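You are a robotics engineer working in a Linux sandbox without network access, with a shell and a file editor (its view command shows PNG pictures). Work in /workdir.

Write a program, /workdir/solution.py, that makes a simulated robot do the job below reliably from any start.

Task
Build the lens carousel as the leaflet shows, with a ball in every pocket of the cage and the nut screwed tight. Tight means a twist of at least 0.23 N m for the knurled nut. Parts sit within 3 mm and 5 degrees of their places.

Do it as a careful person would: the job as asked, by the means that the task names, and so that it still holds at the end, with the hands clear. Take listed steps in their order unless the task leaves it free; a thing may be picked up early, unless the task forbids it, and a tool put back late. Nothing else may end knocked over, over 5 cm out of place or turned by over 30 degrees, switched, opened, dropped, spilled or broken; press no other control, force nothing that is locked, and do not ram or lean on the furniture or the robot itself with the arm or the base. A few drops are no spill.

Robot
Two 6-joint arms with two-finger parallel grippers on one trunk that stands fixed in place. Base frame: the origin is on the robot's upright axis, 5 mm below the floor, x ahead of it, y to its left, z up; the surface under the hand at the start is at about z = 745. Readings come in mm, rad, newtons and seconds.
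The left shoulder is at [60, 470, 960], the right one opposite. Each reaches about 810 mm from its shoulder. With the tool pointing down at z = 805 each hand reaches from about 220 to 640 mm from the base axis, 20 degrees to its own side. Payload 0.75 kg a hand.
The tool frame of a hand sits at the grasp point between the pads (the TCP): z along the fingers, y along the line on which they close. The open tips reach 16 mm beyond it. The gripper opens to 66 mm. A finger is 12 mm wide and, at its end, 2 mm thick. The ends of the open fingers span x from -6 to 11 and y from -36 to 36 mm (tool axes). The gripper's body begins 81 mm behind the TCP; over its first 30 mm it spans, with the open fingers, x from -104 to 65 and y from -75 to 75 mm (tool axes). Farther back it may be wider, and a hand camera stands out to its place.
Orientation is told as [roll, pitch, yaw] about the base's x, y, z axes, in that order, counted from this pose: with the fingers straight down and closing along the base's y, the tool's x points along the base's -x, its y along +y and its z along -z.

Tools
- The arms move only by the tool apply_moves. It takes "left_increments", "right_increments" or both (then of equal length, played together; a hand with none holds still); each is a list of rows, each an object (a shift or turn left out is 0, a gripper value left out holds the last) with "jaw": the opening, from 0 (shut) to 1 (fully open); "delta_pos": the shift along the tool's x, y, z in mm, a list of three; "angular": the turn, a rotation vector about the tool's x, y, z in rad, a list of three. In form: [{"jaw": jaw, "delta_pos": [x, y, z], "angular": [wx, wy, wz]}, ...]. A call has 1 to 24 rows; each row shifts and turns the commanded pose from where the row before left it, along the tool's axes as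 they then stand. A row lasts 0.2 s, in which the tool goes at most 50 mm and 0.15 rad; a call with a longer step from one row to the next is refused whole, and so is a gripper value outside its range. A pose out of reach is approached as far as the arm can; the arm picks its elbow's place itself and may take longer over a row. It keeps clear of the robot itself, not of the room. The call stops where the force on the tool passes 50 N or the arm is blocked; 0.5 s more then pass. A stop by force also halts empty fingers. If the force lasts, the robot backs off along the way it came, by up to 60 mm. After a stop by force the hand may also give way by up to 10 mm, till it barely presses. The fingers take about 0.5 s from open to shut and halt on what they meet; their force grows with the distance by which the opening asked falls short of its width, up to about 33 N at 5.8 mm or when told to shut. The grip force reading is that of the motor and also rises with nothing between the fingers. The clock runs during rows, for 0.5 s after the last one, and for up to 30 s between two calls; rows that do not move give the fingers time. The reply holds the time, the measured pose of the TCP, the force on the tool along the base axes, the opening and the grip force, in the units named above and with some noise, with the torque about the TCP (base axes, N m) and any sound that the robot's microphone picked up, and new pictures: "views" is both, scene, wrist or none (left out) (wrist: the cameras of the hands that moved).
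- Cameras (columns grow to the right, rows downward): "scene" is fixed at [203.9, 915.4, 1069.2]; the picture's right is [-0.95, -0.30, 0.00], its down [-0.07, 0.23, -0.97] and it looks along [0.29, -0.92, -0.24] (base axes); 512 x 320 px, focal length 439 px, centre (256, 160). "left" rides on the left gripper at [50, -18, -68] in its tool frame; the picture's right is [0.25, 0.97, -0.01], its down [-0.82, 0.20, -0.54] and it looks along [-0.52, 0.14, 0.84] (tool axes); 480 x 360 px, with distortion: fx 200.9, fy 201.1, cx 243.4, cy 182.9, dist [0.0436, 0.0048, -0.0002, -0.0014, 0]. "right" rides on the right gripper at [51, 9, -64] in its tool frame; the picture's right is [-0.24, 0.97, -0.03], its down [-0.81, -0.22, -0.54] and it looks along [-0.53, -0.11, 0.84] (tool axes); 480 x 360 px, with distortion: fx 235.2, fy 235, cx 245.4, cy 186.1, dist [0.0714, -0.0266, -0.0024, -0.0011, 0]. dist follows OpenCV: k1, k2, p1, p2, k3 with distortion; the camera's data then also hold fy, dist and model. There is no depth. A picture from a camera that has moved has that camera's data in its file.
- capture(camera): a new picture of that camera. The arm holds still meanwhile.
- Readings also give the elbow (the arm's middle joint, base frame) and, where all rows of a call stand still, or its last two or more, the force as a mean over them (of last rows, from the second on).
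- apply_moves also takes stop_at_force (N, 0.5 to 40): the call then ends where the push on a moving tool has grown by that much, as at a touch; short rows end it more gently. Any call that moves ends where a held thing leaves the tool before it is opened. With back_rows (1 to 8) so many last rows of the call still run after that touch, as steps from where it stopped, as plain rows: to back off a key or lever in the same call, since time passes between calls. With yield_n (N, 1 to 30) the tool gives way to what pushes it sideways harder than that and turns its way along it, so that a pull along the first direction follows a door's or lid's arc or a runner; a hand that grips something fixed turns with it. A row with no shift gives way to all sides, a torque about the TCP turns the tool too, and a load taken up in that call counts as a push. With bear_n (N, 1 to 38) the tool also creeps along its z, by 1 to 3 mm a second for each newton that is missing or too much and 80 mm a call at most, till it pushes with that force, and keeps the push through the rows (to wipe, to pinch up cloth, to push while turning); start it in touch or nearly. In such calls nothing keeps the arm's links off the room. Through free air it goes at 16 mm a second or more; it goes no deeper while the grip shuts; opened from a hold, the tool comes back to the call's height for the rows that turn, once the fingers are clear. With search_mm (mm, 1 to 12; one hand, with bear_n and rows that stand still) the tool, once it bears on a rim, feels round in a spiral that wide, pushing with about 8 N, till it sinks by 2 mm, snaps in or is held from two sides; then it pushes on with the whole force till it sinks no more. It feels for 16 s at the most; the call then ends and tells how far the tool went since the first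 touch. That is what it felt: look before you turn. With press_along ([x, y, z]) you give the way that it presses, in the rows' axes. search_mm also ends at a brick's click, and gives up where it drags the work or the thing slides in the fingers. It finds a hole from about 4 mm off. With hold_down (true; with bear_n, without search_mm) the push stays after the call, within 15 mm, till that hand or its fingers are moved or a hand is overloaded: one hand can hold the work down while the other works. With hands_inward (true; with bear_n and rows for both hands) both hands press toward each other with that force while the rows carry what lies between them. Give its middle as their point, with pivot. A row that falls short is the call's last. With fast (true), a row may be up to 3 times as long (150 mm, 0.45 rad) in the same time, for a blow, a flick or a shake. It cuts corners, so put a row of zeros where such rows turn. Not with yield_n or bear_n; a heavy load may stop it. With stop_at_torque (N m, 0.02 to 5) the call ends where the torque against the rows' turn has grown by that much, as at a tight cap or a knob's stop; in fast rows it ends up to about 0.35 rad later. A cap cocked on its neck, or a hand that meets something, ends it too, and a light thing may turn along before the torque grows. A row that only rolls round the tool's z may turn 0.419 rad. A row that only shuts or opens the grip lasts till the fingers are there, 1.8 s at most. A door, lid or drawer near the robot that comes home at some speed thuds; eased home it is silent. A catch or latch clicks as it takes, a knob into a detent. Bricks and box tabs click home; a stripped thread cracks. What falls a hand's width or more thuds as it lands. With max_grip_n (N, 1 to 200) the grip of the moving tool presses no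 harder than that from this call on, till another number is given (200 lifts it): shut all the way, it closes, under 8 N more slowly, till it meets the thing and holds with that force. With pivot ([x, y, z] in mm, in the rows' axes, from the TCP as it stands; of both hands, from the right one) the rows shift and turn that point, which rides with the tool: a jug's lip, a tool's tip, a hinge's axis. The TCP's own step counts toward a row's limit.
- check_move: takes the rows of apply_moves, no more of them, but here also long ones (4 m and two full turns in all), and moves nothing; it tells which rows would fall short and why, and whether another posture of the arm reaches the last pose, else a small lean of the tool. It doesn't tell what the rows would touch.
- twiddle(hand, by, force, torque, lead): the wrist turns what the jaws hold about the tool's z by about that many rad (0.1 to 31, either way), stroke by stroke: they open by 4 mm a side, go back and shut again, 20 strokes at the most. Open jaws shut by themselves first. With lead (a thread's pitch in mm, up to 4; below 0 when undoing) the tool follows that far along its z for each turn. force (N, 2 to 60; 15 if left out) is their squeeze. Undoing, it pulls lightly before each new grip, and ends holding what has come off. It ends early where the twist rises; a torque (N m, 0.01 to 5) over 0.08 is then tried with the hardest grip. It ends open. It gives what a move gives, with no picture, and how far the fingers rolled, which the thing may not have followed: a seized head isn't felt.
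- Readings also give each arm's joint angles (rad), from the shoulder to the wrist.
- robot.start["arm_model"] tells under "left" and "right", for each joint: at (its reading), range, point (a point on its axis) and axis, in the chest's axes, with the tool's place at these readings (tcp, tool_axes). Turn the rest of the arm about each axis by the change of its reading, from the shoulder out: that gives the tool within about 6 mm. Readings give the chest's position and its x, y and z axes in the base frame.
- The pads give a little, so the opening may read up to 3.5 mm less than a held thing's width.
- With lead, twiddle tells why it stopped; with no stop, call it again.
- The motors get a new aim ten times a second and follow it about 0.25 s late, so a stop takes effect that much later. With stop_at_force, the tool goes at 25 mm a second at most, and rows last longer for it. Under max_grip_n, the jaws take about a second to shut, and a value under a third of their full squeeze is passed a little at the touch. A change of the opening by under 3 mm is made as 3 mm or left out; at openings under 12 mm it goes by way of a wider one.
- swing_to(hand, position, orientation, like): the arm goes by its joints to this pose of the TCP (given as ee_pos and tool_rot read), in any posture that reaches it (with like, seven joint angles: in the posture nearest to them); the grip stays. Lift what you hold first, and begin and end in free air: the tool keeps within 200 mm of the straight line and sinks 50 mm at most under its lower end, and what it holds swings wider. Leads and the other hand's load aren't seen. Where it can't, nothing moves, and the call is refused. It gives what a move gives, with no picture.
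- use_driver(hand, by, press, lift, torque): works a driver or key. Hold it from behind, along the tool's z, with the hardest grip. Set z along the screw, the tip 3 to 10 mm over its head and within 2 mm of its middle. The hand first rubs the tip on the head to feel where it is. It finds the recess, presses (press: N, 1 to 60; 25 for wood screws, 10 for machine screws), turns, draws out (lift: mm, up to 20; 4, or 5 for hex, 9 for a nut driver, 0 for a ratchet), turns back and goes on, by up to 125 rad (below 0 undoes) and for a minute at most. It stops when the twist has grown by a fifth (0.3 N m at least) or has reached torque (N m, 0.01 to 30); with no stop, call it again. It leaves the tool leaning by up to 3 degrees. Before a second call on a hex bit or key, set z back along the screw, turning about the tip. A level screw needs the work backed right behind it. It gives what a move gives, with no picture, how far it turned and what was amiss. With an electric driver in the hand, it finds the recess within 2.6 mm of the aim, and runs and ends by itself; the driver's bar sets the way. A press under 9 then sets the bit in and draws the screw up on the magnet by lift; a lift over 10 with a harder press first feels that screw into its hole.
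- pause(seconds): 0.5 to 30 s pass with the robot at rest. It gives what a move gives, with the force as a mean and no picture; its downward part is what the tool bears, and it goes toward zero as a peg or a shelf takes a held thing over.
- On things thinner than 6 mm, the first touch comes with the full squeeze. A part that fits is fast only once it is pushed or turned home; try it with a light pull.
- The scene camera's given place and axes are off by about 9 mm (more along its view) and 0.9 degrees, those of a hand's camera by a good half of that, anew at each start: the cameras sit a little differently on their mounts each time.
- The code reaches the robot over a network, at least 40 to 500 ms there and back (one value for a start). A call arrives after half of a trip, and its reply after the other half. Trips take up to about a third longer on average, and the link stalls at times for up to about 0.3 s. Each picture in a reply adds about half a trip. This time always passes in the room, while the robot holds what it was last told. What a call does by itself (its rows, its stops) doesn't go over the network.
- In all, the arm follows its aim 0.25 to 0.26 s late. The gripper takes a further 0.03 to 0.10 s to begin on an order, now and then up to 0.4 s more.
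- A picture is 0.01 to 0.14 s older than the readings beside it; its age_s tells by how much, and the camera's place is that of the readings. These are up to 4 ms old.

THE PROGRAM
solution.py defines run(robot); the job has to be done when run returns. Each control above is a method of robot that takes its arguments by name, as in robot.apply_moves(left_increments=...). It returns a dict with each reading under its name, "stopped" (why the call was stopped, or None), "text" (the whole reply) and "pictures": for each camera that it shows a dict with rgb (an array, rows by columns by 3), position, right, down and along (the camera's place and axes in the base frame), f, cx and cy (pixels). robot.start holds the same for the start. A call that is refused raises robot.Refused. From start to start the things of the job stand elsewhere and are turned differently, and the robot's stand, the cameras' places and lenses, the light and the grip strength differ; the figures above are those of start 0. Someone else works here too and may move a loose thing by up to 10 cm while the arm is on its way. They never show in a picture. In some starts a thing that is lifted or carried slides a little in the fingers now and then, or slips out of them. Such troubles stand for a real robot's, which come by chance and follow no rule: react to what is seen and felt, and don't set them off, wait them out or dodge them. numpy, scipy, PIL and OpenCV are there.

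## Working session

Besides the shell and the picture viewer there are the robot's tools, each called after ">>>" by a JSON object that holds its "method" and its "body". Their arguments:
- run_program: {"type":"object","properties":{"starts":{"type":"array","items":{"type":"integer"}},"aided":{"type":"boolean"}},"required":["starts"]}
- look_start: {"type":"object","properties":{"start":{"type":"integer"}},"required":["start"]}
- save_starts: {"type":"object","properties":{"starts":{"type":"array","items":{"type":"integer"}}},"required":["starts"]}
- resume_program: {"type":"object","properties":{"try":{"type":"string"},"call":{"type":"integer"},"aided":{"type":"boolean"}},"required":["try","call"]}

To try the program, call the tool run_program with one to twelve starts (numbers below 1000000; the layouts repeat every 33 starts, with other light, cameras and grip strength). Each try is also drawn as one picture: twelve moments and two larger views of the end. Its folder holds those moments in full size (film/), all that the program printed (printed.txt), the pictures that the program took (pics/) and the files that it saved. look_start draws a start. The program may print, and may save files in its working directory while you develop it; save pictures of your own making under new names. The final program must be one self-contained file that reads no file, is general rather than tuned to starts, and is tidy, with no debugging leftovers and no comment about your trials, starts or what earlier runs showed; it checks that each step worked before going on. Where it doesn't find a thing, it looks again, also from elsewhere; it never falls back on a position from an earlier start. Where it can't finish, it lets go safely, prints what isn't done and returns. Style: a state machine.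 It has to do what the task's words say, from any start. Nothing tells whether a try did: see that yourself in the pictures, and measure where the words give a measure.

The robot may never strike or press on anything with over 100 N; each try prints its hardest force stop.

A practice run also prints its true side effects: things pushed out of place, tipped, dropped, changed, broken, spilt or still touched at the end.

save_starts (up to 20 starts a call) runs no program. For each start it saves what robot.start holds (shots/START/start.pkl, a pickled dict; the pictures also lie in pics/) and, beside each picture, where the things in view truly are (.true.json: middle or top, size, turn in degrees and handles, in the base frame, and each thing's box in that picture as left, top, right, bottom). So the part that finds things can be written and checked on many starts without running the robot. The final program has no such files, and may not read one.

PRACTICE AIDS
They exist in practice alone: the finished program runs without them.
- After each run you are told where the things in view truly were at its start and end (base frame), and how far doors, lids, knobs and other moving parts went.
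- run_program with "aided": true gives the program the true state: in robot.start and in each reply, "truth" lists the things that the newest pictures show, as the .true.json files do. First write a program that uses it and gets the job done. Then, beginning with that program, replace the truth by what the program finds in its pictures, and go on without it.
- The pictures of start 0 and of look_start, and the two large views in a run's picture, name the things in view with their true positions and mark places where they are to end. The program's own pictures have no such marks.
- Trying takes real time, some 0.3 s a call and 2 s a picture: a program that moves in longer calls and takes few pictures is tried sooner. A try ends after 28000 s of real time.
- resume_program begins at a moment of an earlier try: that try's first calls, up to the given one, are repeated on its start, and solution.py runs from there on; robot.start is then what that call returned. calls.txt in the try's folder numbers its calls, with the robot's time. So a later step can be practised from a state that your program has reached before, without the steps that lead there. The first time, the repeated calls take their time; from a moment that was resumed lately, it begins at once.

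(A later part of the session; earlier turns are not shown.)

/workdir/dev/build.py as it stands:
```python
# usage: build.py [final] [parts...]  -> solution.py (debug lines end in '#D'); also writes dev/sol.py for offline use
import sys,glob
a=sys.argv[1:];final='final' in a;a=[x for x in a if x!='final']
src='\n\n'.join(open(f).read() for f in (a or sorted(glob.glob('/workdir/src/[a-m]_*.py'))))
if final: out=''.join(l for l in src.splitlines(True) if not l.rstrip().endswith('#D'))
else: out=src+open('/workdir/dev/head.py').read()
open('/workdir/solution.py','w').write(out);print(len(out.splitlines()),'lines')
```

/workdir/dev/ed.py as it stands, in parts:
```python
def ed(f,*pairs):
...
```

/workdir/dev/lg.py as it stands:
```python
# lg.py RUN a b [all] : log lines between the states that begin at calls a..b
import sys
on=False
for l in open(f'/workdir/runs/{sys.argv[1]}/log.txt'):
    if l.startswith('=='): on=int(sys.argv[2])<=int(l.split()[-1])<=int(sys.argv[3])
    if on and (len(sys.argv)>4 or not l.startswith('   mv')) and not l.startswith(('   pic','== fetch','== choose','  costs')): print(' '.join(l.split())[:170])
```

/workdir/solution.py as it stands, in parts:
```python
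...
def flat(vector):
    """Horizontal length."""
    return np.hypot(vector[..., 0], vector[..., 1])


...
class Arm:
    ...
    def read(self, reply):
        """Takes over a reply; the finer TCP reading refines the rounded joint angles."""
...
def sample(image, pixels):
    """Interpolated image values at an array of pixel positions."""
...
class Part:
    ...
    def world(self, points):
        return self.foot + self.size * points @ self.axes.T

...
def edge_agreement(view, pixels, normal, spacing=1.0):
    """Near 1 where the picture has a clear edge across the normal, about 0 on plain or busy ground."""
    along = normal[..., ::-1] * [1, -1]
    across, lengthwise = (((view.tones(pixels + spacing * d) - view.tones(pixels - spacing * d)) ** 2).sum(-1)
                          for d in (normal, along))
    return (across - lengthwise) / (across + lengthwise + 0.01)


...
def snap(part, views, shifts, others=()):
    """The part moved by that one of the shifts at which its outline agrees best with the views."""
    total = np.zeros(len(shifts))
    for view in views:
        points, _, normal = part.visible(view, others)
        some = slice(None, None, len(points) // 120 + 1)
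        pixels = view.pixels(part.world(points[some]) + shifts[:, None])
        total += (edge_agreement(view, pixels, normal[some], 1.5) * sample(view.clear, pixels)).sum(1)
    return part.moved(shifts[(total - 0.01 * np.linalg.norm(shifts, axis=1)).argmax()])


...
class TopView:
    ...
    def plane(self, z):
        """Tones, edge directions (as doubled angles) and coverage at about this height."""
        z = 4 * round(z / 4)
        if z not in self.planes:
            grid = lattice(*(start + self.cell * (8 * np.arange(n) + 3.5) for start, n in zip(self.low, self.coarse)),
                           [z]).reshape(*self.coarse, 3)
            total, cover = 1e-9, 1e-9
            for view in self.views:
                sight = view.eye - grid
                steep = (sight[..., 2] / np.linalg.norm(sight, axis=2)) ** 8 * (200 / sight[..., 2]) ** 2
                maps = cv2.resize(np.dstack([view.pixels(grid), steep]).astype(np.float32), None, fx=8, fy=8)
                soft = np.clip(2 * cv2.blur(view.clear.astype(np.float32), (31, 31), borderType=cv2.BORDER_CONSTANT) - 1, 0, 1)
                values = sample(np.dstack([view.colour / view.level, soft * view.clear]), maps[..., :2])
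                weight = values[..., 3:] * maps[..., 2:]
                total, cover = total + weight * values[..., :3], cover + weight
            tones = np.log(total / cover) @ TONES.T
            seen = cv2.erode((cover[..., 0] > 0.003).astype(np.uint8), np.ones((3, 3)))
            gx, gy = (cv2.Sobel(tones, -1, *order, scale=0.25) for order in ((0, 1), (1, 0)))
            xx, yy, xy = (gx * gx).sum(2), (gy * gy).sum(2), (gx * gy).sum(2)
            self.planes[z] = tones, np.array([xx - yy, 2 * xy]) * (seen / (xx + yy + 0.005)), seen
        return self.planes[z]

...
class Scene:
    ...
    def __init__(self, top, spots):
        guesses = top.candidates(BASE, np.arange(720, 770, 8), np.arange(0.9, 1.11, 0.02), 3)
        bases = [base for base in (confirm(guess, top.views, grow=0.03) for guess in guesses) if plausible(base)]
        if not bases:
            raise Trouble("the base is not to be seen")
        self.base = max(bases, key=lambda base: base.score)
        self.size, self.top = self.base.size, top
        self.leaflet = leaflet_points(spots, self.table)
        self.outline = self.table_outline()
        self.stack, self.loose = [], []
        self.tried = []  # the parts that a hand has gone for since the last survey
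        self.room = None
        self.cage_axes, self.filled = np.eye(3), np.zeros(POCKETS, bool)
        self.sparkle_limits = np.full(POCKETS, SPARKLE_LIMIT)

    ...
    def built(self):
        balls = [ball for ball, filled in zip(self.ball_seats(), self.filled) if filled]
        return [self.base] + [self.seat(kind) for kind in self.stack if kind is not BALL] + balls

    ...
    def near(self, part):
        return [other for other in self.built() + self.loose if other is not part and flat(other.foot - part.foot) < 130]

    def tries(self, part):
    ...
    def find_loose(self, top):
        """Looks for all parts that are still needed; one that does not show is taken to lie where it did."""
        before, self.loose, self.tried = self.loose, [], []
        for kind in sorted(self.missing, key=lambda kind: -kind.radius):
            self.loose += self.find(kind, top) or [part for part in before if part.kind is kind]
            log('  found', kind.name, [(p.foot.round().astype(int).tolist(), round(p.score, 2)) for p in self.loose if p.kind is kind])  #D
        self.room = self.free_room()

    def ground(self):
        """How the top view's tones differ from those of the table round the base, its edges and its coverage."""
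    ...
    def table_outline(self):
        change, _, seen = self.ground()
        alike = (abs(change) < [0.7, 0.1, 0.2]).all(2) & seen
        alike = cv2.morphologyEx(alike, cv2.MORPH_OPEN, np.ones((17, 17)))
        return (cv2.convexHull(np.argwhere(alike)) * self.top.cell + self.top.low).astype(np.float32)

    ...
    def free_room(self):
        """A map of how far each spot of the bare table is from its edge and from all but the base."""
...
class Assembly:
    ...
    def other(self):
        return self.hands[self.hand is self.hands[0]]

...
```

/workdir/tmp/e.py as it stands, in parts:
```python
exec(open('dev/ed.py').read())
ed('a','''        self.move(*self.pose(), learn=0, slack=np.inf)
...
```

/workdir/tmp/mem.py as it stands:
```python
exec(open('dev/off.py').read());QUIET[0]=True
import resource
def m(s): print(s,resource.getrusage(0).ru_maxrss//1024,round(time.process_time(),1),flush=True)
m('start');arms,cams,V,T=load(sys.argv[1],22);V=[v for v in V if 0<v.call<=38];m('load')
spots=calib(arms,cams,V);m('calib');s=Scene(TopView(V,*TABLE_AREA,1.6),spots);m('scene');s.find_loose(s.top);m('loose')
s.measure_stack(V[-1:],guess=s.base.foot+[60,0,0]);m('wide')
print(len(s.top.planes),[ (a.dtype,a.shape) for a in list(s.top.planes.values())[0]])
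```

```bash
cd /workdir && python dev/lg.py 023_start61 39 110 | cut -c1-200; python dev/lg.py 023_start61 43 44 a | cut -c1-200; python dev/lg.py 023_start61 153 213 | cut -c1-200;  python dev/lg.py 023_start61 493 547 | cut -c1-200
```

```text
== inspect left race 54.3 39
stack [474.8 39.1 734.1] moved [-0.2 -0.3 -0.9] 0.84 [(472, 37, 732, 0, -85)]
seat? race [ 1.1 -0.4 -2.9] 0.51 0.32 0.0 [(464, -173, 750, 0, 84)]
shift [-40. 25. 0.] [653.0, 553.0]
!! TROUBLE the fingers do not get down beside the base
== recover left race 91.8 50
== inspect left race 94.1 52
stack [474.8 39. 734.3] moved [ 0. -0.1 0.1] 0.83 [(472, 37, 732, 0, -85)]
seat? race [ 0.6 -0.3 -2.7] 0.91 0.37 0.0 [(464, -173, 750, 0, 84)]
shift [-40. 25. 0.] [653.0, 553.0]
grip base -0.38 e [-0.3 0.9 -1.3]
== inspect left race 110.2 68
stack [452.9 54.1 734.1] moved [ 14.1 -14. -0.2] 0.84 [(450, 52, 732, 0, -98)]
seat? race [ 0.9 -0.9 -2.1] 1.16 0.26 0.0 [(464, -173, 750, 0, 84)]
shift [-20. 10. 0.] [651.0, 551.0]
grip base -0.38 e [ 0.4 0.1 -1.2]
== inspect left race 125.1 82
stack [439.1 64. 733.9] moved [ 2.8 -2.7 -0.2] 0.85 [(436, 62, 732, 0, -104)]
seat? race [ 0.4 -0.2 -1.8] 0.51 0.4 0.0 [(464, -173, 750, 0, 84)]
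== sight_base right race 81.0 88
stack [438.5 63.7 736.7] moved [-0.7 -0.2 2.8] 0.83 [(436, 62, 732, 0, -104)]
== take right race 139.8 92
close race [ 466.6 -171.4 753.4] d [-0.3 -0. 1.6] 0.76 0.86 lead 0.85 [(464, -173, 750, 0, 84)]
plan 0.55 [ 43.3 48. 100. ]
grip race -1.29 e [0.9 0.9 0.4]
load race [ 0.9 -0.5 1.6] at [ 6.6 -46.8 2.9] tilt 2.32 score 0.67 [ 463.1 -174.8 776.7] [(461, -176, 772, 1, 85)]
== thread_on right race 153.6 104
load race [-1. 0.6 0.3] at [ 5.6 -46.2 3.3] tilt 1.58 score 0.68 [436. 65.7 841.7] [(434, 64, 835, 1, 138)]
stack [438.6 64.5 736.7] moved [0.1 0.8 0. ] 0.76 [(436, 62, 732, 0, -104)]
shift [-40. 25. 0.] [653.0, 553.0]
mv l [475.1 38.7 835.8] e [-6. -4.7 -1.8] trim [-2.9 -1.3 2.2] F [-5.4, 5.7, -0.3] 29.9
mv l [475.1 38.7 811.8] e [-0.1 -0.3 -0.4] trim [1.3 2. 3.5] F [1.5, -0.5, 0.3] 29.9
mv l [475.1 38.7 799.8] e [-0. 0.1 -1. ] trim [1.3 2.1 3.8] F [1.0, -1.3, 0.8] 29.9
mv l [475.1 38.7 769.8] e [-1.2 1.6 -2.2] trim [1.3 2.1 4.1] F [1.6, -1.1, 1.0] 29.9
mv l [475.1 38.7 771.3] e [-1. 2.5 -3.5] trim [1.8 1.4 4.1] F [-5.2, 5.2, 0.5] 29.9
mv l [475.1 38.7 772.8] e [0.9 0.4 1.7] trim [2.2 0.5 4.1] F [-0.8, 0.6, -0.2] 29.9
!! TROUBLE the fingers do not get down beside the base
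== take right cage 211.5 153
close cage [ 487.3 -374.6 742.6] d [-0.5 0.6 2.1] 6.76 0.85 lead 0.82 [(485, -376, 746, 7, 4)]
plan 0.32 [ 22. 40. 100.]
grip cage -1.59 e [ 1.4 0.7 -0. ]
stop right stopped in row 4 (right hand): the held thing left the tool; the commanded pose is now the measured one
!! TROUBLE stopped in row 4 (right hand): the held thing left the tool; the commanded pose is now the measured one
== recover right cage 224.9 164
== inspect right cage 227.2 166
stack [438.5 63.7 736.7] moved [ 0.3 0.2 -0.2] 0.79 [(436, 62, 732, 0, -104)]
seat? cage [ 1.1 1.8 -6. ] 1.12 0.71 0.0 [(485, -374, 746, 7, 1)]
== inspect left cage 133.5 172
stack [439.1 64.2 733.9] moved [ 0.7 0.4 -2.7] 0.8 [(436, 62, 732, 0, -104)]
seat? cage [ 1.4 -1.5 -4.5] 2.03 0.43 1.0 [(485, -374, 746, 7, 1)]
stuck? [-5.3 1. 71.3] 0.09
== search left cage 244.2 176
search [ 485. -374.9 742.9] [([488.0, -373.0, 743.0], 0.85)] [(485, -374, 746, 7, 1)]
== take right cage 253.4 181
close cage [ 487.6 -373. 742.6] d [-0.1 0.2 0. ] 6.96 0.86 lead 0.85 [(485, -374, 746, 7, 1)]
plan 0.34 [122.3 40. 100. ]
grip cage -1.59 e [ 0.9 0.2 -0.6]
load cage [-0.2 -0.4 0.3] at [ 5.6 -0.4 5.9] tilt 7.4 score 0.7 [ 486.8 -373.8 771.4] [(484, -375, 775, 7, 1)]
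== thread_on right cage 266.6 192
load cage [ 0. 0. -0.] at [ 5.7 -0.4 5.9] tilt 1.76 score 0.73 [438.7 62. 833.5] [(437, 61, 826, 2, -15)]
stack [438.9 64.5 733.9] moved [-0.2 0.3 0. ] 0.58 [(436, 62, 732, 0, -104)]
past cage 0 [-0.9 -0.8 -6.4] [(437, 61, 809, 0, -15)] [(436, 62, 732, 0, -104)]
past cage 0 [-0.5 0.7 -4.7] [(436, 62, 792, 0, -15)] [(436, 62, 732, 0, -104)]
lowered False [ 0.9 0.8 21.7]
== inspect right cage 286.3 208
stack [438.8 63.9 736.3] moved [-0.3 -0.2 2.4] 0.76 [(436, 62, 732, 0, -104)]
seat? cage [0.6 0.1 2. ] 0.55 0.72 1.0 [(438, 63, 756, 0, -13)]
== take left platter 624.5 493
close platter [519.7 337.4 743.7] d [-0.3 0.6 0. ] 0.18 0.73 lead 0.75 [(518, 335, 741, 0, 161)]
plan 0.03 [-28.1 8. 100. ]
grip platter -3.39 e [ 0.6 0.5 -1.2]
load platter [-0.1 0.2 0.3] at [ 2. 0.2 13.4] tilt 0.43 score 0.7 [518.6 338.2 769.1] [(516, 336, 767, 0, 163)]
== thread_on left platter 638.8 504
stop left stopped in row 4 (left hand): the held thing left the tool; the commanded pose is now the measured one
!! TROUBLE stopped in row 4 (left hand): the held thing left the tool; the commanded pose is now the measured one
== recover left platter 640.7 505
== inspect left platter 641.9 506
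stack [438.8 63.9 733.5] moved [-0. -0.6 -0.7] 0.75 [(436, 62, 732, 0, -104)]
seat? platter [ 0.6 -0.7 -1.3] 0.73 0.23 0.14 [(514, 336, 741, 0, 166)]
stuck? [ 0.9 -3.4 60.1] 0.1
== search left platter 648.5 511
search [519.5 337.1 742.5] [([516.0, 338.0, 744.0], 0.74)] [(514, 336, 741, 0, 166)]
== take left platter 654.3 515
close platter [516.1 338.7 743.6] d [-0.1 0.2 0. ] 0.09 0.75 lead 0.74 [(514, 336, 741, 0, 166)]
plan 0.05 [ 72. 8. 100.]
grip platter -1.19 e [ 0.9 -0. -0.9]
load platter [-0.6 -0. 0.5] at [ 1.7 -0. 13.9] tilt 0.57 score 0.69 [514.8 339.3 769.8] [(513, 336, 766, 1, 166)]
== thread_on left platter 669.7 526
load platter [ 0.2 0.1 -0. ] at [ 1.9 0.1 13.8] tilt 0.66 score 0.67 [435.7 65.6 838.8] [(433, 64, 836, 1, 77)]
stack [439. 60.5 733.5] moved [ 0.2 -3.4 -0. ] 0.58 [(436, 62, 732, 0, -104)]
past platter 0 [ 0.7 -0.5 -5.5] [(437, 61, 812, 1, 78)] [(436, 62, 732, 0, -104)]
past platter 0 [-0.3 0.1 -5.3] [(436, 62, 794, 1, 77)] [(436, 62, 732, 0, -104)]
lowered True [0. 0. 2.9]
== inspect left platter 690.2 542
stack [438.8 63.8 733.1] moved [ 0. -0.1 -0.4] 0.8 [(436, 62, 732, 0, -104)]
seat? platter [-0.1 -0.1 -0. ] 0.56 0.82 1.0 [(436, 62, 773, 0, 78)]
```

```bash
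cd /workdir && python dev/lg.py 023_start56 64 65 a | cut -c1-200; grep -h "left the tool" -B3 runs/02[0-3]_start*/log.txt | grep "==\|grip" | awk '{print $2,$3,$4}' | sort | uniq -c; grep -h "TROUBLE" runs/02[23]_start*/log.txt | cut -c1-80 | sort | uniq -c; python dev/lg.py 023_start60 330 447 | grep -v "^stack\|^load\|^plan" | cut -c1-180
```

```text
== take right race 119.0 64
mv r [472.1 -61.3 831.6] e [ 4.2 -2.4 -6.7] trim [ 2.6 -2.1 0.4] F [7.2, 6.4, 0.0] 66.0
mv r [ 512. -106. 831.6] e [-0.5 -3.8 -4.5] trim [-0.3 -0.4 5.1] F [4.1, 3.1, -2.2] 66.0
close race [504.5 -72.5 762.5] d [ 0.9 0.9 -0.1] 0.88 0.79 lead 0.77 [(511, -74, 765, 0, -72)]
plan 0.69 [ 92.9 56. -100. ]
mv r [541.4 -95.5 815. ] e [-2.6 2.6 1.5] trim [-0. 2.2 8.2] F [4.5, 3.6, -2.9] 40.0
mv r [541.4 -95.5 788.3] e [-2.2 1.4 -0.1] trim [1.8 0.5 7.2] F [-3.1, -1.7, 1.0] 40.0
mv r [541.4 -95.5 776.3] e [2.1 2. 3.4] trim [ 3.3 -0.5 7.3] F [-3.5, -1.8, 2.2] 40.0
mv r [541.4 -95.5 776.3] e [1.9 0.7 1.4] trim [ 2.6 -1.2 6.1] F [0.6, 0.7, 0.2] 40.0
mv r [541.4 -95.5 776.3] e [ 0.4 -1.5 -1.2] trim [ 2. -1.4 5.6] F [2.0, 1.7, -0.7] 40.0
mv r [541.4 -95.5 776.3] e [-0.8 0.2 -0.7] trim [ 1.8 -0.9 6. ] F [3.3, 2.0, -1.9] 40.0
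mv r [541.4 -95.5 766.8] e [2.7 1. 5.7] trim [ 2.1 -1. 6.3] F [-1.0, -0.5, 0.9] 40.0
mv r [541.4 -95.5 764.8] e [2.2 1.7 6.8] trim [ 1. -1.4 6.3] F [-0.9, 0.2, 0.0] 40.0
mv r [541.4 -95.5 762.8] e [0.9 2.3 7.3] trim [ 0.1 -2. 6.3] F [0.8, 0.3, 1.0] 40.0
mv r [541.4 -95.5 770.6] e [ 1.5 -1.5 2.6] trim [-0.2 -2.9 6.3] F [2.8, 1.8, -2.3] 40.0
grip race -21.83 e [ 1.8 -3.1 6.8]
!! TROUBLE the race is not in the fingers
      1 cage -1.59 e
      1 platter -1.27 e
      1 race -1.36 e
      1 thread_on left platter
      2 thread_on right disc
      2 thread_on right race
      3 !! TROUBLE left hand out of reach, approached as far as the arm can
      3 !! TROUBLE right hand out of reach, approached as far as the arm can
      4 !! TROUBLE stopped in row 3 (right hand): the held thing left the tool; the comm
      1 !! TROUBLE stopped in row 4 (left hand): the held thing left the tool; the comma
      1 !! TROUBLE stopped in row 4 (right hand): the held thing left the tool; the comm
      1 !! TROUBLE the ball does not go into its pocket
      9 !! TROUBLE the ball is not in the fingers
      1 !! TROUBLE the fingers do not get down beside the base
      4 !! TROUBLE the left hand cannot get there
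      1 !! TROUBLE the left hand is held up
      1 !! TROUBLE the nut does not go on
      1 !! TROUBLE the nut is not in the fingers
      3 !! TROUBLE the race is not in the fingers
== take left ball 537.2 330
close ball [355.3 397.2 750.4] d [ 1.8 -0.1 -0.5] 0.0 0.51 lead 0.21 [(345, 397, 756, 4, 84)]
grip ball -1.62 e [ 0.5 -0.1 -1.8]
== drop_in left ball 552.5 341
== inspect left ball 565.4 347
pockets 100* 111* 35 20 131* 140* 88* 59* 94*
== search left ball 571.7 352
search [437.5 275. 751.3] [] [(428, 11, 768, 14, -129), (587, 249, 756, 3, 155), (590, 165, 756, 3, 179)]
== search left ball 577.7 356
search [547.5 275. 751.3] [([596.0, 247.0, 750.0], 0.34)] [(428, 11, 768, 14, -129), (587, 249, 756, 3, 155), (590, 165, 756, 3, 179)]
== take left ball 583.7 360
close ball [595.8 247. 749.5] d [-0.4 0.1 -0.1] 0.0 0.52 lead 0.34 [(587, 249, 756, 3, 155)]
grip ball -1.62 e [-1.2 1.2 -2.3]
== drop_in left ball 604.3 373
== inspect left ball 622.5 383
pockets 79* 114* 154* 26 151* 140* 81* 70* 61*
== search left ball 629.7 388
search [455. 271.9 750.9] [] [(428, 11, 768, 14, -129), (401, 94, 768, 16, 64), (590, 165, 756, 3, 179)]
== search left ball 636.3 392
search [345. 271.9 750.9] [([364.0, 341.0, 746.0], 0.25)] [(428, 11, 768, 14, -129), (401, 94, 768, 16, 64), (590, 165, 756, 3, 179)]
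== take left ball 643.1 396
close ball [365.9 341.6 743.3] d [ 1.5 0.7 -2.8] 0.0 0.1 lead 0.25 [(401, 94, 768, 16, 64)]
== search left ball 650.6 400
search [565. 271.9 750.9] [([585.0, 171.0, 764.0], 0.32)] [(428, 11, 768, 14, -129), (401, 94, 768, 16, 64), (590, 165, 756, 3, 179)]
== take left ball 658.4 404
close ball [592.4 166.7 759.3] d [ 7.6 -4.7 -4.8] 0.0 0.29 lead 0.32 [(590, 165, 756, 3, 179)]
grip ball -15.82 e [1.4 1.8 1.3]
!! TROUBLE the ball is not in the fingers
== recover left ball 675.5 414
== inspect left ball 679.2 416
pockets 94* 124* 160* 20 154* 125* 98* 59* 64*
== take left ball 687.3 421
close ball [597.1 161.5 751. ] d [ 4.7 -5.1 -8.3] 0.0 0.4 lead 0.29 [(590, 164, 748, 2, -172)]
grip ball -1.62 e [2.6 0.1 1. ]
== drop_in left ball 706.3 432
== inspect left ball 724.7 442
pockets 77* 108* 165* 170* 138* 96* 87* 54* 71*
```

```bash
cd /workdir && cat dev/ed.py; python - <<'E'
exec(open('dev/ed.py').read())
ed('c',
"""        pixels = view.pixels(part.world(points[some]) + shifts[:, None])
        total += (edge_agreement(view, pixels, normal[some], 1.5) * sample(view.clear, pixels)).sum(1)
""",
"""        for batch in np.array_split(np.arange(len(shifts)), len(shifts) // 1000 + 1):
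            pixels = view.pixels(part.world(points[some]) + shifts[batch, None])
            total[batch] += (edge_agreement(view, pixels, normal[some], 1.5) * sample(view.clear, pixels)).sum(1)
""",
"""                soft = np.clip(2 * cv2.blur(view.clear.astype(np.float32), (31, 31), borderType=cv2.BORDER_CONSTANT) - 1, 0, 1)
                values = sample(np.dstack([view.colour / view.level, soft * view.clear]), maps[..., :2])
""",
"""                soft = cv2.blur(view.clear.astype(np.float32), (31, 31), borderType=cv2.BORDER_CONSTANT)
                image = np.dstack([view.colour / view.level, np.clip(2 * soft - 1, 0, 1) * view.clear])
                values = sample(image, maps[..., :2])
""")
ed('d',
"""        self.room = self.free_room()
""",
"""        self.room = self.free_room()
        top.planes.clear()
""",
"""        self.outline = self.table_outline()
""",
"""        self.outline = self.table_outline()
        top.planes.clear()
""",
"""        return [other for other in self.built() + self.loose if other is not part and flat(other.foot - part.foot) < 130]
""",
"""        others = [other for other in self.built() + self.loose if other is not part]
        return [other for other in others if flat(other.foot - part.foot) < 130]
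""")
E
cat > dev/lint.py <<'E'
import ast,re,collections
s=open('/workdir/solution.py').read();t=ast.parse(s)
for i,l in enumerate(s.splitlines(),1):
    if len(l)>120: print('long',i,len(l))
words=collections.Counter(n.id if isinstance(n,ast.Name) else n.attr for n in ast.walk(t) if isinstance(n,(ast.Name,ast.Attribute)) and isinstance(n.ctx,ast.Load))
for n in ast.walk(t):
    if isinstance(n,(ast.FunctionDef,ast.ClassDef)) and not words[n.name] and not n.name.startswith('__'): print('unused def',n.name)
    if isinstance(n,ast.Attribute) and isinstance(n.ctx,ast.Store) and not words[n.attr]: print('unused attr',n.attr)
    if isinstance(n,ast.Name) and isinstance(n.ctx,ast.Store) and not words[n.id] and n.id!='_': print('unused name',n.id,n.lineno)
    if isinstance(n,ast.FunctionDef):
        L={m.id for m in ast.walk(n) if isinstance(m,ast.Name) and isinstance(m.ctx,ast.Load)}
        for v in {m.id for m in ast.walk(n) if isinstance(m,ast.Name) and isinstance(m.ctx,ast.Store)}|{a.arg for a in n.args.args}:
            if v not in L and v not in('_','self'): print('unused local',n.name,v)
import builtins
D={n.name for n in ast.walk(t) if isinstance(n,(ast.FunctionDef,ast.ClassDef,ast.ExceptHandler))}|{n.id for n in ast.walk(t) if isinstance(n,ast.Name) and isinstance(n.ctx,ast.Store)}|{n.arg for n in ast.walk(t) if isinstance(n,ast.arg)}|{n.asname or n.name for n in ast.walk(t) if isinstance(n,ast.alias)}
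print('undefined',{n.id for n in ast.walk(t) if isinstance(n,ast.Name)}-D-set(dir(builtins)))
E
python dev/build.py final; python dev/lint.py; OMP_NUM_THREADS=1 python tmp/mem.py 023_start52; grep -h "  roll" runs/023_start5[2359]/log.txt | cut -c1-100
```

```text
def ed(f,*pairs):
    import glob
    f=glob.glob(f'/workdir/src/{f}_*.py')[0];s=open(f).read()
    for a,b in zip(pairs[::2],pairs[1::2]):
        if isinstance(a,tuple):
            i=s.index(a[0]);j=s.index(a[1],i+1) if a[1] else len(s);s=s[:i]+b+s[j:]
        else:
            assert s.count(a)==1,(s.count(a),a);s=s.replace(a,b)
    open(f,'w').write(s)
1761 lines
unused local feel_past count
unused local thread_on done
unused name done 1645
undefined set()
start 80 0.3
load 217 0.6
calib 217 3.5
scene 333 13.2
loose 333 27.6
wide 333 27.7
  roll -2.85 0.04 [457.3 107.8 832. ] [1.7, -2.8, 2.1]
  roll -2.85 0.01 [458.  107.5 833.4] [0.5, -0.7, -0.3]
  roll -2.85 -0.01 [458.  108.  831.6] [-1.3, 0.1, 0.1]
  roll -2.85 0.06 [456.1 109.1 829.5] [0.2, -2.0, -0.3]
  roll -2.85 0.03 [455.2 109.7 828.6] [2.7, -3.1, 6.0]
  roll -2.85 0.06 [454.  110.8 828. ] [0.6, -2.0, 0.4]
  roll -2.86 0.07 [453.6 111.2 828.6] [2.8, -3.0, 0.6]
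  roll -2.35 -0.25 [451.9 113.1 827.4] [-0.5, 1.1, 1.1]
  roll -2.84 0.04 [447.2  68.5 813.2] [-0.3, 1.2, 6.4]
  roll -2.85 0.01 [447.7  68.4 813.7] [5.7, -5.9, 1.1]
  roll -2.85 0.05 [446.6  69.4 811. ] [5.0, -4.4, 0.4]
  roll -2.84 0.02 [445.8  69.6 812.7] [3.5, -1.1, -0.4]
  roll -2.85 0.02 [446.4  69.3 811.6] [-1.2, -0.3, 4.0]
  roll -2.85 0.01 [446.7  69.4 807.1] [-0.9, 0.3, -0.3]
  roll -2.86 0.01 [446.7  69.5 806.4] [2.1, -2.0, -4.0]
  roll 0.13 -0.29 [442.5  72.7 806.5] [3.6, -3.6, 2.8]
  roll -2.85 0.04 [446.7  62.8 811.6] [0.9, -0.4, -1.6]
  roll -2.84 0.01 [447.2  62.7 811.4] [2.8, -3.0, 6.4]
  roll -2.86 0.02 [448.8  61.9 811.2] [-1.2, 0.8, 0.3]
  roll -2.84 0.03 [451.4  61.2 810.1] [3.2, -2.5, 6.2]
  roll -2.85 0.02 [450.3  62.8 805. ] [1.8, -1.7, 4.5]
  roll -2.83 0.04 [451.1  63.  804.6] [1.3, -0.4, 0.1]
  roll -0.7 -0.12 [448.8  67.6 804.8] [-1.6, 2.1, -0.7]
  roll -2.85 0.04 [438.7  53.9 827.6] [0.9, -2.0, 4.9]
  roll -2.84 0.05 [438.9  53.6 828.5] [2.2, -3.0, 7.4]
  roll -2.85 -0.01 [438.4  53.8 825.3] [-0.8, 1.2, -0.4]
  roll -2.84 0.01 [439.9  53.9 825.9] [1.5, -1.5, 2.4]
  roll -2.85 -0.03 [439.6  54.1 823.1] [2.8, -4.2, 6.8]
  roll -2.86 0.01 [438.9  54.4 821.8] [0.3, 0.0, 1.1]
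  roll -2.86 0.03 [439.1  54.3 822.2] [1.9, -2.0, 5.8]
  roll 0.83 -0.41 [431.7  56.  821.1] [2.0, -0.8, 3.4]Traceback (most recent call last):
  File "/workdir/tmp/mem.py", line 7, in <module>
    print(len(s.top.planes),[ (a.dtype,a.shape) for a in list(s.top.planes.values())[0]])
                                                         ~~~~~~~~~~~~~~~~~~~~~~~~~~~^^^
IndexError: list index out of range
```

```bash
cd /workdir && for f in runs/02[23]_start*/log.txt; do echo $(grep "seat? nut" $f | tail -2 | sed 's/  seat? nut//; s/\[(.*//' ); done
```

```text
[ 1.1 -0.8 5.8] 0.0 0.76 1.0 [-0.1 -0.5 -2.7] 0.0 0.69 1.0
[-0.1 -0.3 4.2] 0.0 0.71 1.0 [ 0.4 -1.1 -5. ] 0.0 0.61 1.0
[-0. -0.7 6.4] 0.0 0.74 1.0 [ 0.9 -0. -3.8] 0.0 0.71 1.0
[ 0.3 -0.2 3.9] 0.0 0.76 1.0 [] [-0.1 -0.2 -2.5] 0.0 0.68 1.0 []
[ 0.3 -0.7 5.6] 0.0 0.71 1.0 [ 1.2 -1.6 -5. ] 0.0 0.64 1.0
[-0. -0.6 3.6] 0.0 0.65 0.22 [] [ 0.3 -0.1 -3.2] 0.0 0.57 1.0 []
[ 1.3 -1. 6.5] 0.0 0.73 1.0 [ 1.1 -1.1 -3.6] 0.0 0.73 1.0
[ 1.3 -1.3 -7.2] 0.0 0.34 0.15 [] [ 1.5 -1.3 -7.3] 0.0 0.31 0.15 []
[ 0.8 -0.6 -1.3] 0.0 0.66 1.0 [ 1.7 -0.7 -3.4] 0.0 0.63 1.0
[ 1.5 -0.9 -6.1] 0.0 0.72 1.0 [ 1.4 -1.4 -4.5] 0.0 0.66 1.0
[0.6 0.1 3.8] 0.0 0.75 1.0 [] [ 0.1 -0.2 -3.6] 0.0 0.69 1.0 []
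[-1.1 -0.1 6.9] 0.0 0.7 1.0 [] [-1.3 -0.1 -1.7] 0.0 0.69 1.0 []
[ 1.3 -1.1 5.8] 0.0 0.7 1.0 [] [ 1.5 -0.6 -3.5] 0.0 0.71 1.0 []
[1.2 0. 3.3] 0.0 0.72 1.0 [] [ 1.5 -0.2 -2.9] 0.0 0.69 1.0 []
[ 0.5 -0.3 5.7] 0.0 0.7 1.0 [ 1.1 0. -1.5] 0.0 0.64 1.0

[1. 0.6 5.3] 0.0 0.74 1.0 [] [ 1.3 -0.3 -3.7] 0.0 0.69 1.0 []
[ 0.6 -1. -2.7] 0.0 0.7 1.0 [ 1.2 -0.9 -2.5] 0.0 0.69 1.0
[1. 0.5 6.4] 0.0 0.75 1.0 [] [ 0.6 -0.7 -3.2] 0.0 0.71 1.0 []
[ 1. -1. 3.9] 0.0 0.52 1.0 [] [ 0. 0.2 -2.3] 0.0 0.47 1.0 []
[ 0.7 -0.1 4.8] 0.0 0.76 1.0 [ 1.3 -0.3 -5.3] 0.0 0.69 1.0
[-0.9 -0.8 7. ] 0.0 0.78 1.0 [] [ 0.2 -1.1 -3.5] 0.0 0.69 1.0 []
```

>>> {"method": "run_program", "body": {"starts": [63,64,65,66,67,68,69,70,71,72]}}

```text
start 63: the program ran to its end; ended at 850 s after 654 calls; force stops 0; side effects: none; picture: runs/024_start63/film.png
truly, at the start (base frame, mm): spindle base middle [526.0, -12.0, 786.0], turned -81.0 degrees; grooved race middle [502.0, -184.0, 765.0], turned 99.0 degrees; bronze bush middle [432.0, -258.0, 775.0], turned -6.0 degrees; ball cage middle [550.0, -366.0, 761.0], turned 158.0 degrees; steel ball middle [464.0, 172.0, 762.0], turned 22.0 degrees; steel ball middle [323.0, 317.0, 766.0], turned -91.0 degrees; steel ball middle [303.0, 273.0, 762.0], turned 21.0 degrees; steel ball middle [332.0, 243.0, 762.0], turned 17.0 degrees; steel ball middle [351.0, 166.0, 762.0], turned 45.0 degrees; steel ball middle [313.0, 138.0, 762.0], turned 59.0 degrees; steel ball middle [429.0, 146.0, 762.0], turned -38.0 degrees; steel ball middle [568.0, 182.0, 754.0], turned 118.0 degrees; steel ball middle [551.0, 237.0, 762.0], turned 88.0 degrees; thrust disc middle [373.0, -196.0, 760.0], turned -82.0 degrees; acacia platter middle [451.0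, 276.0, 767.0], turned 15.0 degrees; brass washer middle [420.0, -357.0, 763.0], turned -80.0 degrees
truly, at the end (base frame, mm): spindle base middle [390.0, -40.0, 786.0], turned -96.0 degrees; grooved race middle [390.0, -40.0, 765.0], turned 86.0 degrees; bronze bush middle [389.0, -40.0, 788.0], turned 6.0 degrees; acacia platter middle [390.0, -39.0, 795.0], turned -26.0 degrees; brass washer middle [389.0, -40.0, 810.0], turned -65.0 degrees; knurled nut middle [390.0, -40.0, 819.0], turned 152.0 degrees; bearing board middle [444.0, -256.0, 757.0], turned -82.0 degrees; platter board middle [427.0, 257.0, 754.0], turned -91.0 degrees
The carousel is built and the nut is tight.

start 64: the program ran to its end; ended at 2266 s after 1336 calls; force stops 0; side effects: none; picture: runs/024_start64/film.png
truly, at the start (base frame, mm): spindle base middle [432.0, 135.0, 789.0], turned -70.0 degrees; grooved race middle [477.0, -40.0, 768.0], turned -110.0 degrees; bronze bush middle [388.0, -129.0, 778.0], turned 52.0 degrees; ball cage middle [517.0, -260.0, 762.0], turned 105.0 degrees; steel ball middle [334.0, 421.0, 765.0], turned -4.0 degrees; steel ball middle [338.0, 310.0, 765.0], turned -65.0 degrees; steel ball middle [342.0, 501.0, 765.0], turned 7.0 degrees; steel ball middle [292.0, 459.0, 771.0], turned 112.0 degrees; steel ball middle [288.0, 331.0, 769.0], turned -93.0 degrees; steel ball middle [291.0, 291.0, 765.0], turned 94.0 degrees; steel ball middle [383.0, 311.0, 765.0], turned 1.0 degrees; steel ball middle [551.0, 295.0, 756.0], turned -27.0 degrees; steel ball middle [417.0, 307.0, 765.0], turned -109.0 degrees; thrust disc middle [348.0, -47.0, 763.0], turned 173.0 degrees; acacia platter middle [424.0, 418.0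, 769.0], turned -168.0 degrees; brass washer middle [378.0, -214.0, 765.0], turned -108.0 degrees
truly, at the end (base frame, mm): spindle base middle [433.0, 138.0, 789.0], turned -70.0 degrees; grooved race middle [433.0, 138.0, 768.0], turned -58.0 degrees; ball cage middle [433.0, 138.0, 777.0], turned 173.0 degrees; acacia platter middle [433.0, 138.0, 799.0], turned 159.0 degrees; brass washer middle [433.0, 138.0, 814.0], turned -123.0 degrees; knurled nut middle [276.0, -143.0, 760.0], turned -99.0 degrees; platter board middle [398.0, 398.0, 757.0], turned -93.0 degrees
Not done: the nut is not in place; the nut is not tight

start 65: the program ran to its end; ended at 1827 s after 1359 calls; force stops 0; side effects: none; picture: runs/024_start65/film.png
truly, at the start (base frame, mm): spindle base middle [405.0, 28.0, 770.0], turned -106.0 degrees; grooved race middle [425.0, -154.0, 750.0], turned 59.0 degrees; bronze bush middle [274.0, -331.0, 760.0], turned 73.0 degrees; ball cage middle [393.0, -338.0, 746.0], turned -170.0 degrees; steel ball middle [329.0, 439.0, 748.0], turned -25.0 degrees; steel ball middle [431.0, 237.0, 748.0], turned 67.0 degrees; steel ball middle [429.0, 172.0, 739.0], turned -3.0 degrees; steel ball middle [546.0, 214.0, 739.0], turned -31.0 degrees; thrust disc middle [302.0, -146.0, 745.0], turned -67.0 degrees; acacia platter middle [429.0, 346.0, 752.0], turned -88.0 degrees; brass washer middle [319.0, -309.0, 748.0], turned -76.0 degrees; knurled nut middle [223.0, -346.0, 741.0], turned 75.0 degrees; platter board middle [401.0, 334.0, 740.0], turned -109.0 degrees; bearing board middle [361.0, -214.0, 742.0], turned -93.0 degrees; carousel leaflet middle [685.0, 8.0, 864.0], turned -87.0 degrees
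truly, at the end (base frame, mm): spindle base middle [404.0, 24.0, 770.0], turned -108.0 degrees; grooved race middle [403.0, 24.0, 750.0], turned 107.0 degrees; ball cage middle [403.0, 24.0, 759.0], turned -134.0 degrees; acacia platter middle [404.0, 24.0, 780.0], turned -123.0 degrees; brass washer middle [404.0, 24.0, 795.0], turned -86.0 degrees; knurled nut middle [223.0, -346.0, 741.0], turned 75.0 degrees; platter board middle [401.0, 335.0, 740.0], turned -110.0 degrees; bearing board middle [361.0, -213.0, 742.0], turned -93.0 degrees
Not done: the nut is not in place; the nut is not tight
The last trouble was: right hand out of reach, approached as far as the arm can

start 66: the program ran to its end; ended at 987 s after 760 calls; force stops 0; side effects: none; picture: runs/024_start66/film.png
truly, at the start (base frame, mm): spindle base middle [466.0, 14.0, 787.0], turned 78.0 degrees; grooved race middle [473.0, -181.0, 765.0], turned 76.0 degrees; bronze bush middle [389.0, -264.0, 776.0], turned 3.0 degrees; ball cage middle [518.0, -336.0, 761.0], turned 92.0 degrees; steel ball middle [322.0, 413.0, 767.0], turned -89.0 degrees; steel ball middle [565.0, 304.0, 762.0], turned 21.0 degrees; steel ball middle [325.0, 321.0, 767.0], turned -89.0 degrees; steel ball middle [396.0, 219.0, 762.0], turned 49.0 degrees; steel ball middle [344.0, 364.0, 762.0], turned 147.0 degrees; steel ball middle [554.0, 218.0, 762.0], turned -106.0 degrees; steel ball middle [507.0, 152.0, 753.0], turned 156.0 degrees; steel ball middle [560.0, 181.0, 762.0], turned 85.0 degrees; steel ball middle [332.0, 177.0, 762.0], turned 140.0 degrees; thrust disc middle [343.0, -159.0, 760.0], turned -17.0 degrees; acacia platter middle [460.0, 331.0, 767.0], turned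 -177.0 degrees; brass washer middle [344.0, -335.0, 763.0], turned 97.0 degrees
truly, at the end (base frame, mm): spindle base middle [430.0, 53.0, 787.0], turned 68.0 degrees; grooved race middle [429.0, 53.0, 765.0], turned 111.0 degrees; ball cage middle [429.0, 53.0, 775.0], turned 124.0 degrees; acacia platter middle [429.0, 53.0, 797.0], turned 150.0 degrees; brass washer middle [430.0, 52.0, 813.0], turned 69.0 degrees; knurled nut middle [430.0, 53.0, 822.0], turned 92.0 degrees; platter board middle [436.0, 308.0, 754.0], turned -88.0 degrees; bearing board middle [398.0, -239.0, 757.0], turned -99.0 degrees
The carousel is built and the nut is tight.

start 67: the program ran to its end; ended at 1118 s after 716 calls; force stops 0; side effects: none; picture: runs/024_start67/film.png
truly, at the start (base frame, mm): spindle base middle [432.0, 71.0, 788.0], turned -33.0 degrees; grooved race middle [464.0, -134.0, 765.0], turned -96.0 degrees; bronze bush middle [280.0, -207.0, 776.0], turned -78.0 degrees; ball cage middle [318.0, -122.0, 760.0], turned -76.0 degrees; steel ball middle [333.0, 395.0, 762.0], turned -166.0 degrees; steel ball middle [481.0, 252.0, 762.0], turned 3.0 degrees; steel ball middle [568.0, 295.0, 762.0], turned 49.0 degrees; steel ball middle [359.0, 330.0, 762.0], turned 54.0 degrees; steel ball middle [323.0, 296.0, 762.0], turned 21.0 degrees; steel ball middle [374.0, 249.0, 762.0], turned -4.0 degrees; steel ball middle [546.0, 262.0, 762.0], turned 95.0 degrees; steel ball middle [537.0, 224.0, 762.0], turned -75.0 degrees; steel ball middle [449.0, 251.0, 762.0], turned -176.0 degrees; thrust disc middle [449.0, -287.0, 759.0], turned -112.0 degrees; acacia platter middle [463.0, 365.0, 767.0], turned -147.0 degrees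; brass washer middle [329.0, -312.0, 762.0], turned -96.0 degrees
truly, at the end (base frame, mm): spindle base middle [435.0, 71.0, 788.0], turned -43.0 degrees; grooved race middle [434.0, 72.0, 765.0], turned -55.0 degrees; ball cage middle [435.0, 72.0, 775.0], turned -66.0 degrees; acacia platter middle [435.0, 72.0, 799.0], turned 171.0 degrees; brass washer middle [435.0, 72.0, 816.0], turned -127.0 degrees; knurled nut middle [435.0, 71.0, 827.0], turned -14.0 degrees; platter board middle [434.0, 346.0, 752.0], turned -99.0 degrees; bearing board middle [383.0, -203.0, 756.0], turned -96.0 degrees
The carousel is built and the nut is tight.

start 68: the program ran to its end; ended at 868 s after 669 calls; force stops 0; side effects: none; picture: runs/024_start68/film.png
truly, at the start (base frame, mm): spindle base middle [482.0, 102.0, 776.0], turned -79.0 degrees; grooved race middle [471.0, -108.0, 752.0], turned -93.0 degrees; bronze bush middle [363.0, -235.0, 764.0], turned -111.0 degrees; ball cage middle [471.0, -255.0, 748.0], turned 144.0 degrees; steel ball middle [342.0, 468.0, 749.0], turned -117.0 degrees; steel ball middle [478.0, 256.0, 749.0], turned -35.0 degrees; steel ball middle [602.0, 266.0, 740.0], turned -150.0 degrees; steel ball middle [579.0, 372.0, 749.0], turned -147.0 degrees; steel ball middle [306.0, 271.0, 749.0], turned -160.0 degrees; steel ball middle [334.0, 224.0, 749.0], turned -90.0 degrees; steel ball middle [573.0, 277.0, 749.0], turned -98.0 degrees; steel ball middle [419.0, 252.0, 749.0], turned 154.0 degrees; steel ball middle [385.0, 252.0, 749.0], turned 51.0 degrees; thrust disc middle [324.0, -107.0, 747.0], turned -175.0 degrees; acacia platter middle [473.0, 382.0, 754.0], turned -89.0 degrees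; brass washer middle [357.0, -294.0, 750.0], turned 62.0 degrees
truly, at the end (base frame, mm): spindle base middle [484.0, 106.0, 776.0], turned -76.0 degrees; grooved race middle [483.0, 107.0, 753.0], turned -39.0 degrees; ball cage middle [484.0, 106.0, 763.0], turned -152.0 degrees; acacia platter middle [483.0, 106.0, 787.0], turned -115.0 degrees; brass washer middle [484.0, 105.0, 804.0], turned 27.0 degrees; knurled nut middle [484.0, 106.0, 814.0], turned 95.0 degrees; platter board middle [444.0, 358.0, 740.0], turned -89.0 degrees; bearing board middle [396.0, -176.0, 743.0], turned -89.0 degrees
The carousel is built and the nut is tight.

start 69: the program ran to its end; ended at 895 s after 676 calls; force stops 0; side effects: none; picture: runs/024_start69/film.png
truly, at the start (base frame, mm): spindle base middle [491.0, -1.0, 792.0], turned -42.0 degrees; grooved race middle [503.0, -211.0, 769.0], turned 112.0 degrees; bronze bush middle [288.0, -279.0, 781.0], turned 93.0 degrees; ball cage middle [553.0, -420.0, 765.0], turned -12.0 degrees; steel ball middle [352.0, 418.0, 766.0], turned 60.0 degrees; steel ball middle [386.0, 341.0, 766.0], turned -50.0 degrees; steel ball middle [367.0, 288.0, 766.0], turned 128.0 degrees; steel ball middle [320.0, 172.0, 766.0], turned 137.0 degrees; steel ball middle [365.0, 260.0, 766.0], turned -177.0 degrees; steel ball middle [382.0, 179.0, 766.0], turned 4.0 degrees; steel ball middle [345.0, 222.0, 766.0], turned -139.0 degrees; steel ball middle [521.0, 137.0, 766.0], turned 157.0 degrees; steel ball middle [624.0, 217.0, 757.0], turned -67.0 degrees; thrust disc middle [363.0, -194.0, 764.0], turned 7.0 degrees; acacia platter middle [491.0, 286.0, 771.0], turned -90.0 degrees; brass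 washer middle [377.0, -380.0, 767.0], turned -75.0 degrees
truly, at the end (base frame, mm): spindle base middle [374.0, -33.0, 792.0], turned -80.0 degrees; grooved race middle [373.0, -33.0, 769.0], turned 145.0 degrees; bronze bush middle [374.0, -34.0, 795.0], turned 68.0 degrees; ball cage middle [373.0, -33.0, 779.0], turned 28.0 degrees; acacia platter middle [373.0, -34.0, 803.0], turned -137.0 degrees; brass washer middle [374.0, -34.0, 820.0], turned -51.0 degrees; knurled nut middle [374.0, -33.0, 830.0], turned 27.0 degrees; bearing board middle [427.0, -275.0, 760.0], turned -95.0 degrees; platter board middle [461.0, 269.0, 757.0], turned -98.0 degrees
The carousel is built and the nut is tight.

start 70: the program ran to its end; ended at 954 s after 728 calls; force stops 0; side effects: none; picture: runs/024_start70/film.png
truly, at the start (base frame, mm): spindle base middle [428.0, -30.0, 782.0], turned -87.0 degrees; grooved race middle [438.0, -224.0, 760.0], turned 79.0 degrees; bronze bush middle [307.0, -267.0, 771.0], turned 121.0 degrees; ball cage middle [422.0, -399.0, 756.0], turned 171.0 degrees; steel ball middle [398.0, 155.0, 758.0], turned 91.0 degrees; steel ball middle [562.0, 79.0, 758.0], turned -178.0 degrees; steel ball middle [360.0, 240.0, 758.0], turned 33.0 degrees; steel ball middle [591.0, 200.0, 758.0], turned 92.0 degrees; steel ball middle [342.0, 136.0, 758.0], turned -36.0 degrees; steel ball middle [428.0, 121.0, 763.0], turned -21.0 degrees; steel ball middle [374.0, 314.0, 762.0], turned -175.0 degrees; steel ball middle [431.0, 222.0, 758.0], turned -41.0 degrees; steel ball middle [364.0, 205.0, 758.0], turned 61.0 degrees; thrust disc middle [317.0, -166.0, 755.0], turned 32.0 degrees; acacia platter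 middle [549.0, 339.0, 762.0], turned 133.0 degrees; brass washer middle [269.0, -334.0, 758.0], turned -103.0 degrees
truly, at the end (base frame, mm): spindle base middle [367.0, 15.0, 782.0], turned -86.0 degrees; grooved race middle [367.0, 15.0, 760.0], turned 133.0 degrees; acacia platter middle [367.0, 15.0, 792.0], turned 85.0 degrees; brass washer middle [367.0, 15.0, 808.0], turned -56.0 degrees; knurled nut middle [367.0, 15.0, 817.0], turned 17.0 degrees; bearing board middle [349.0, -257.0, 752.0], turned -115.0 degrees; platter board middle [467.0, 232.0, 749.0], turned -102.0 degrees
The carousel is built and the nut is tight.

start 71: the program ran to its end; ended at 1110 s after 767 calls; force stops 0; side effects: none; picture: runs/024_start71/film.png
truly, at the start (base frame, mm): spindle base middle [420.0, 128.0, 784.0], turned -75.0 degrees; grooved race middle [507.0, -56.0, 762.0], turned 76.0 degrees; bronze bush middle [300.0, -242.0, 764.0], turned 152.0 degrees; ball cage middle [518.0, -193.0, 758.0], turned -152.0 degrees; steel ball middle [295.0, 497.0, 759.0], turned 140.0 degrees; steel ball middle [259.0, 453.0, 759.0], turned 65.0 degrees; steel ball middle [299.0, 387.0, 759.0], turned -18.0 degrees; steel ball middle [315.0, 362.0, 759.0], turned -86.0 degrees; steel ball middle [294.0, 293.0, 759.0], turned 155.0 degrees; steel ball middle [527.0, 395.0, 759.0], turned 115.0 degrees; steel ball middle [287.0, 257.0, 759.0], turned -105.0 degrees; steel ball middle [509.0, 330.0, 759.0], turned -49.0 degrees; steel ball middle [419.0, 242.0, 750.0], turned -58.0 degrees; thrust disc middle [372.0, -62.0, 757.0], turned -84.0 degrees; acacia platter middle [413.0, 422.0, 764.0], turned -4.0 degrees; brass washer middle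 [412.0, -235.0, 760.0], turned -102.0 degrees
truly, at the end (base frame, mm): spindle base middle [354.0, 134.0, 784.0], turned -76.0 degrees; grooved race middle [353.0, 135.0, 762.0], turned 122.0 degrees; ball cage middle [354.0, 135.0, 772.0], turned -112.0 degrees; acacia platter middle [354.0, 135.0, 795.0], turned -57.0 degrees; brass washer middle [354.0, 134.0, 810.0], turned -53.0 degrees; knurled nut middle [354.0, 134.0, 820.0], turned -71.0 degrees; platter board middle [390.0, 398.0, 751.0], turned -85.0 degrees
The carousel is built and the nut is tight.

start 72: the program ran to its end; ended at 1067 s after 803 calls; force stops 0; side effects: none; picture: runs/024_start72/film.png
truly, at the start (base frame, mm): spindle base middle [450.0, 158.0, 774.0], turned -90.0 degrees; grooved race middle [494.0, -42.0, 753.0], turned -95.0 degrees; bronze bush middle [309.0, -179.0, 764.0], turned 125.0 degrees; ball cage middle [539.0, -235.0, 749.0], turned -18.0 degrees; steel ball middle [317.0, 513.0, 750.0], turned 149.0 degrees; steel ball middle [347.0, 363.0, 750.0], turned -108.0 degrees; steel ball middle [311.0, 409.0, 750.0], turned 111.0 degrees; steel ball middle [329.0, 383.0, 750.0], turned -2.0 degrees; steel ball middle [338.0, 326.0, 750.0], turned -92.0 degrees; steel ball middle [370.0, 300.0, 750.0], turned -105.0 degrees; steel ball middle [494.0, 345.0, 750.0], turned -21.0 degrees; steel ball middle [453.0, 345.0, 750.0], turned -23.0 degrees; steel ball middle [580.0, 411.0, 742.0], turned 21.0 degrees; thrust disc middle [362.0, -35.0, 748.0], turned 62.0 degrees; acacia platter middle [443.0, 461.0, 755.0], turned -49.0 degrees; brass washer middle [386.0, -205.0, 751.0], turned -72.0 degrees
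truly, at the end (base frame, mm): spindle base middle [357.0, 134.0, 774.0], turned -70.0 degrees; grooved race middle [358.0, 134.0, 753.0], turned -99.0 degrees; ball cage middle [357.0, 134.0, 762.0], turned 37.0 degrees; acacia platter middle [357.0, 134.0, 784.0], turned -95.0 degrees; brass washer middle [357.0, 134.0, 799.0], turned -93.0 degrees; knurled nut middle [357.0, 134.0, 809.0], turned 155.0 degrees; platter board middle [421.0, 438.0, 742.0], turned -82.0 degrees
The carousel is built and the nut is tight.
```

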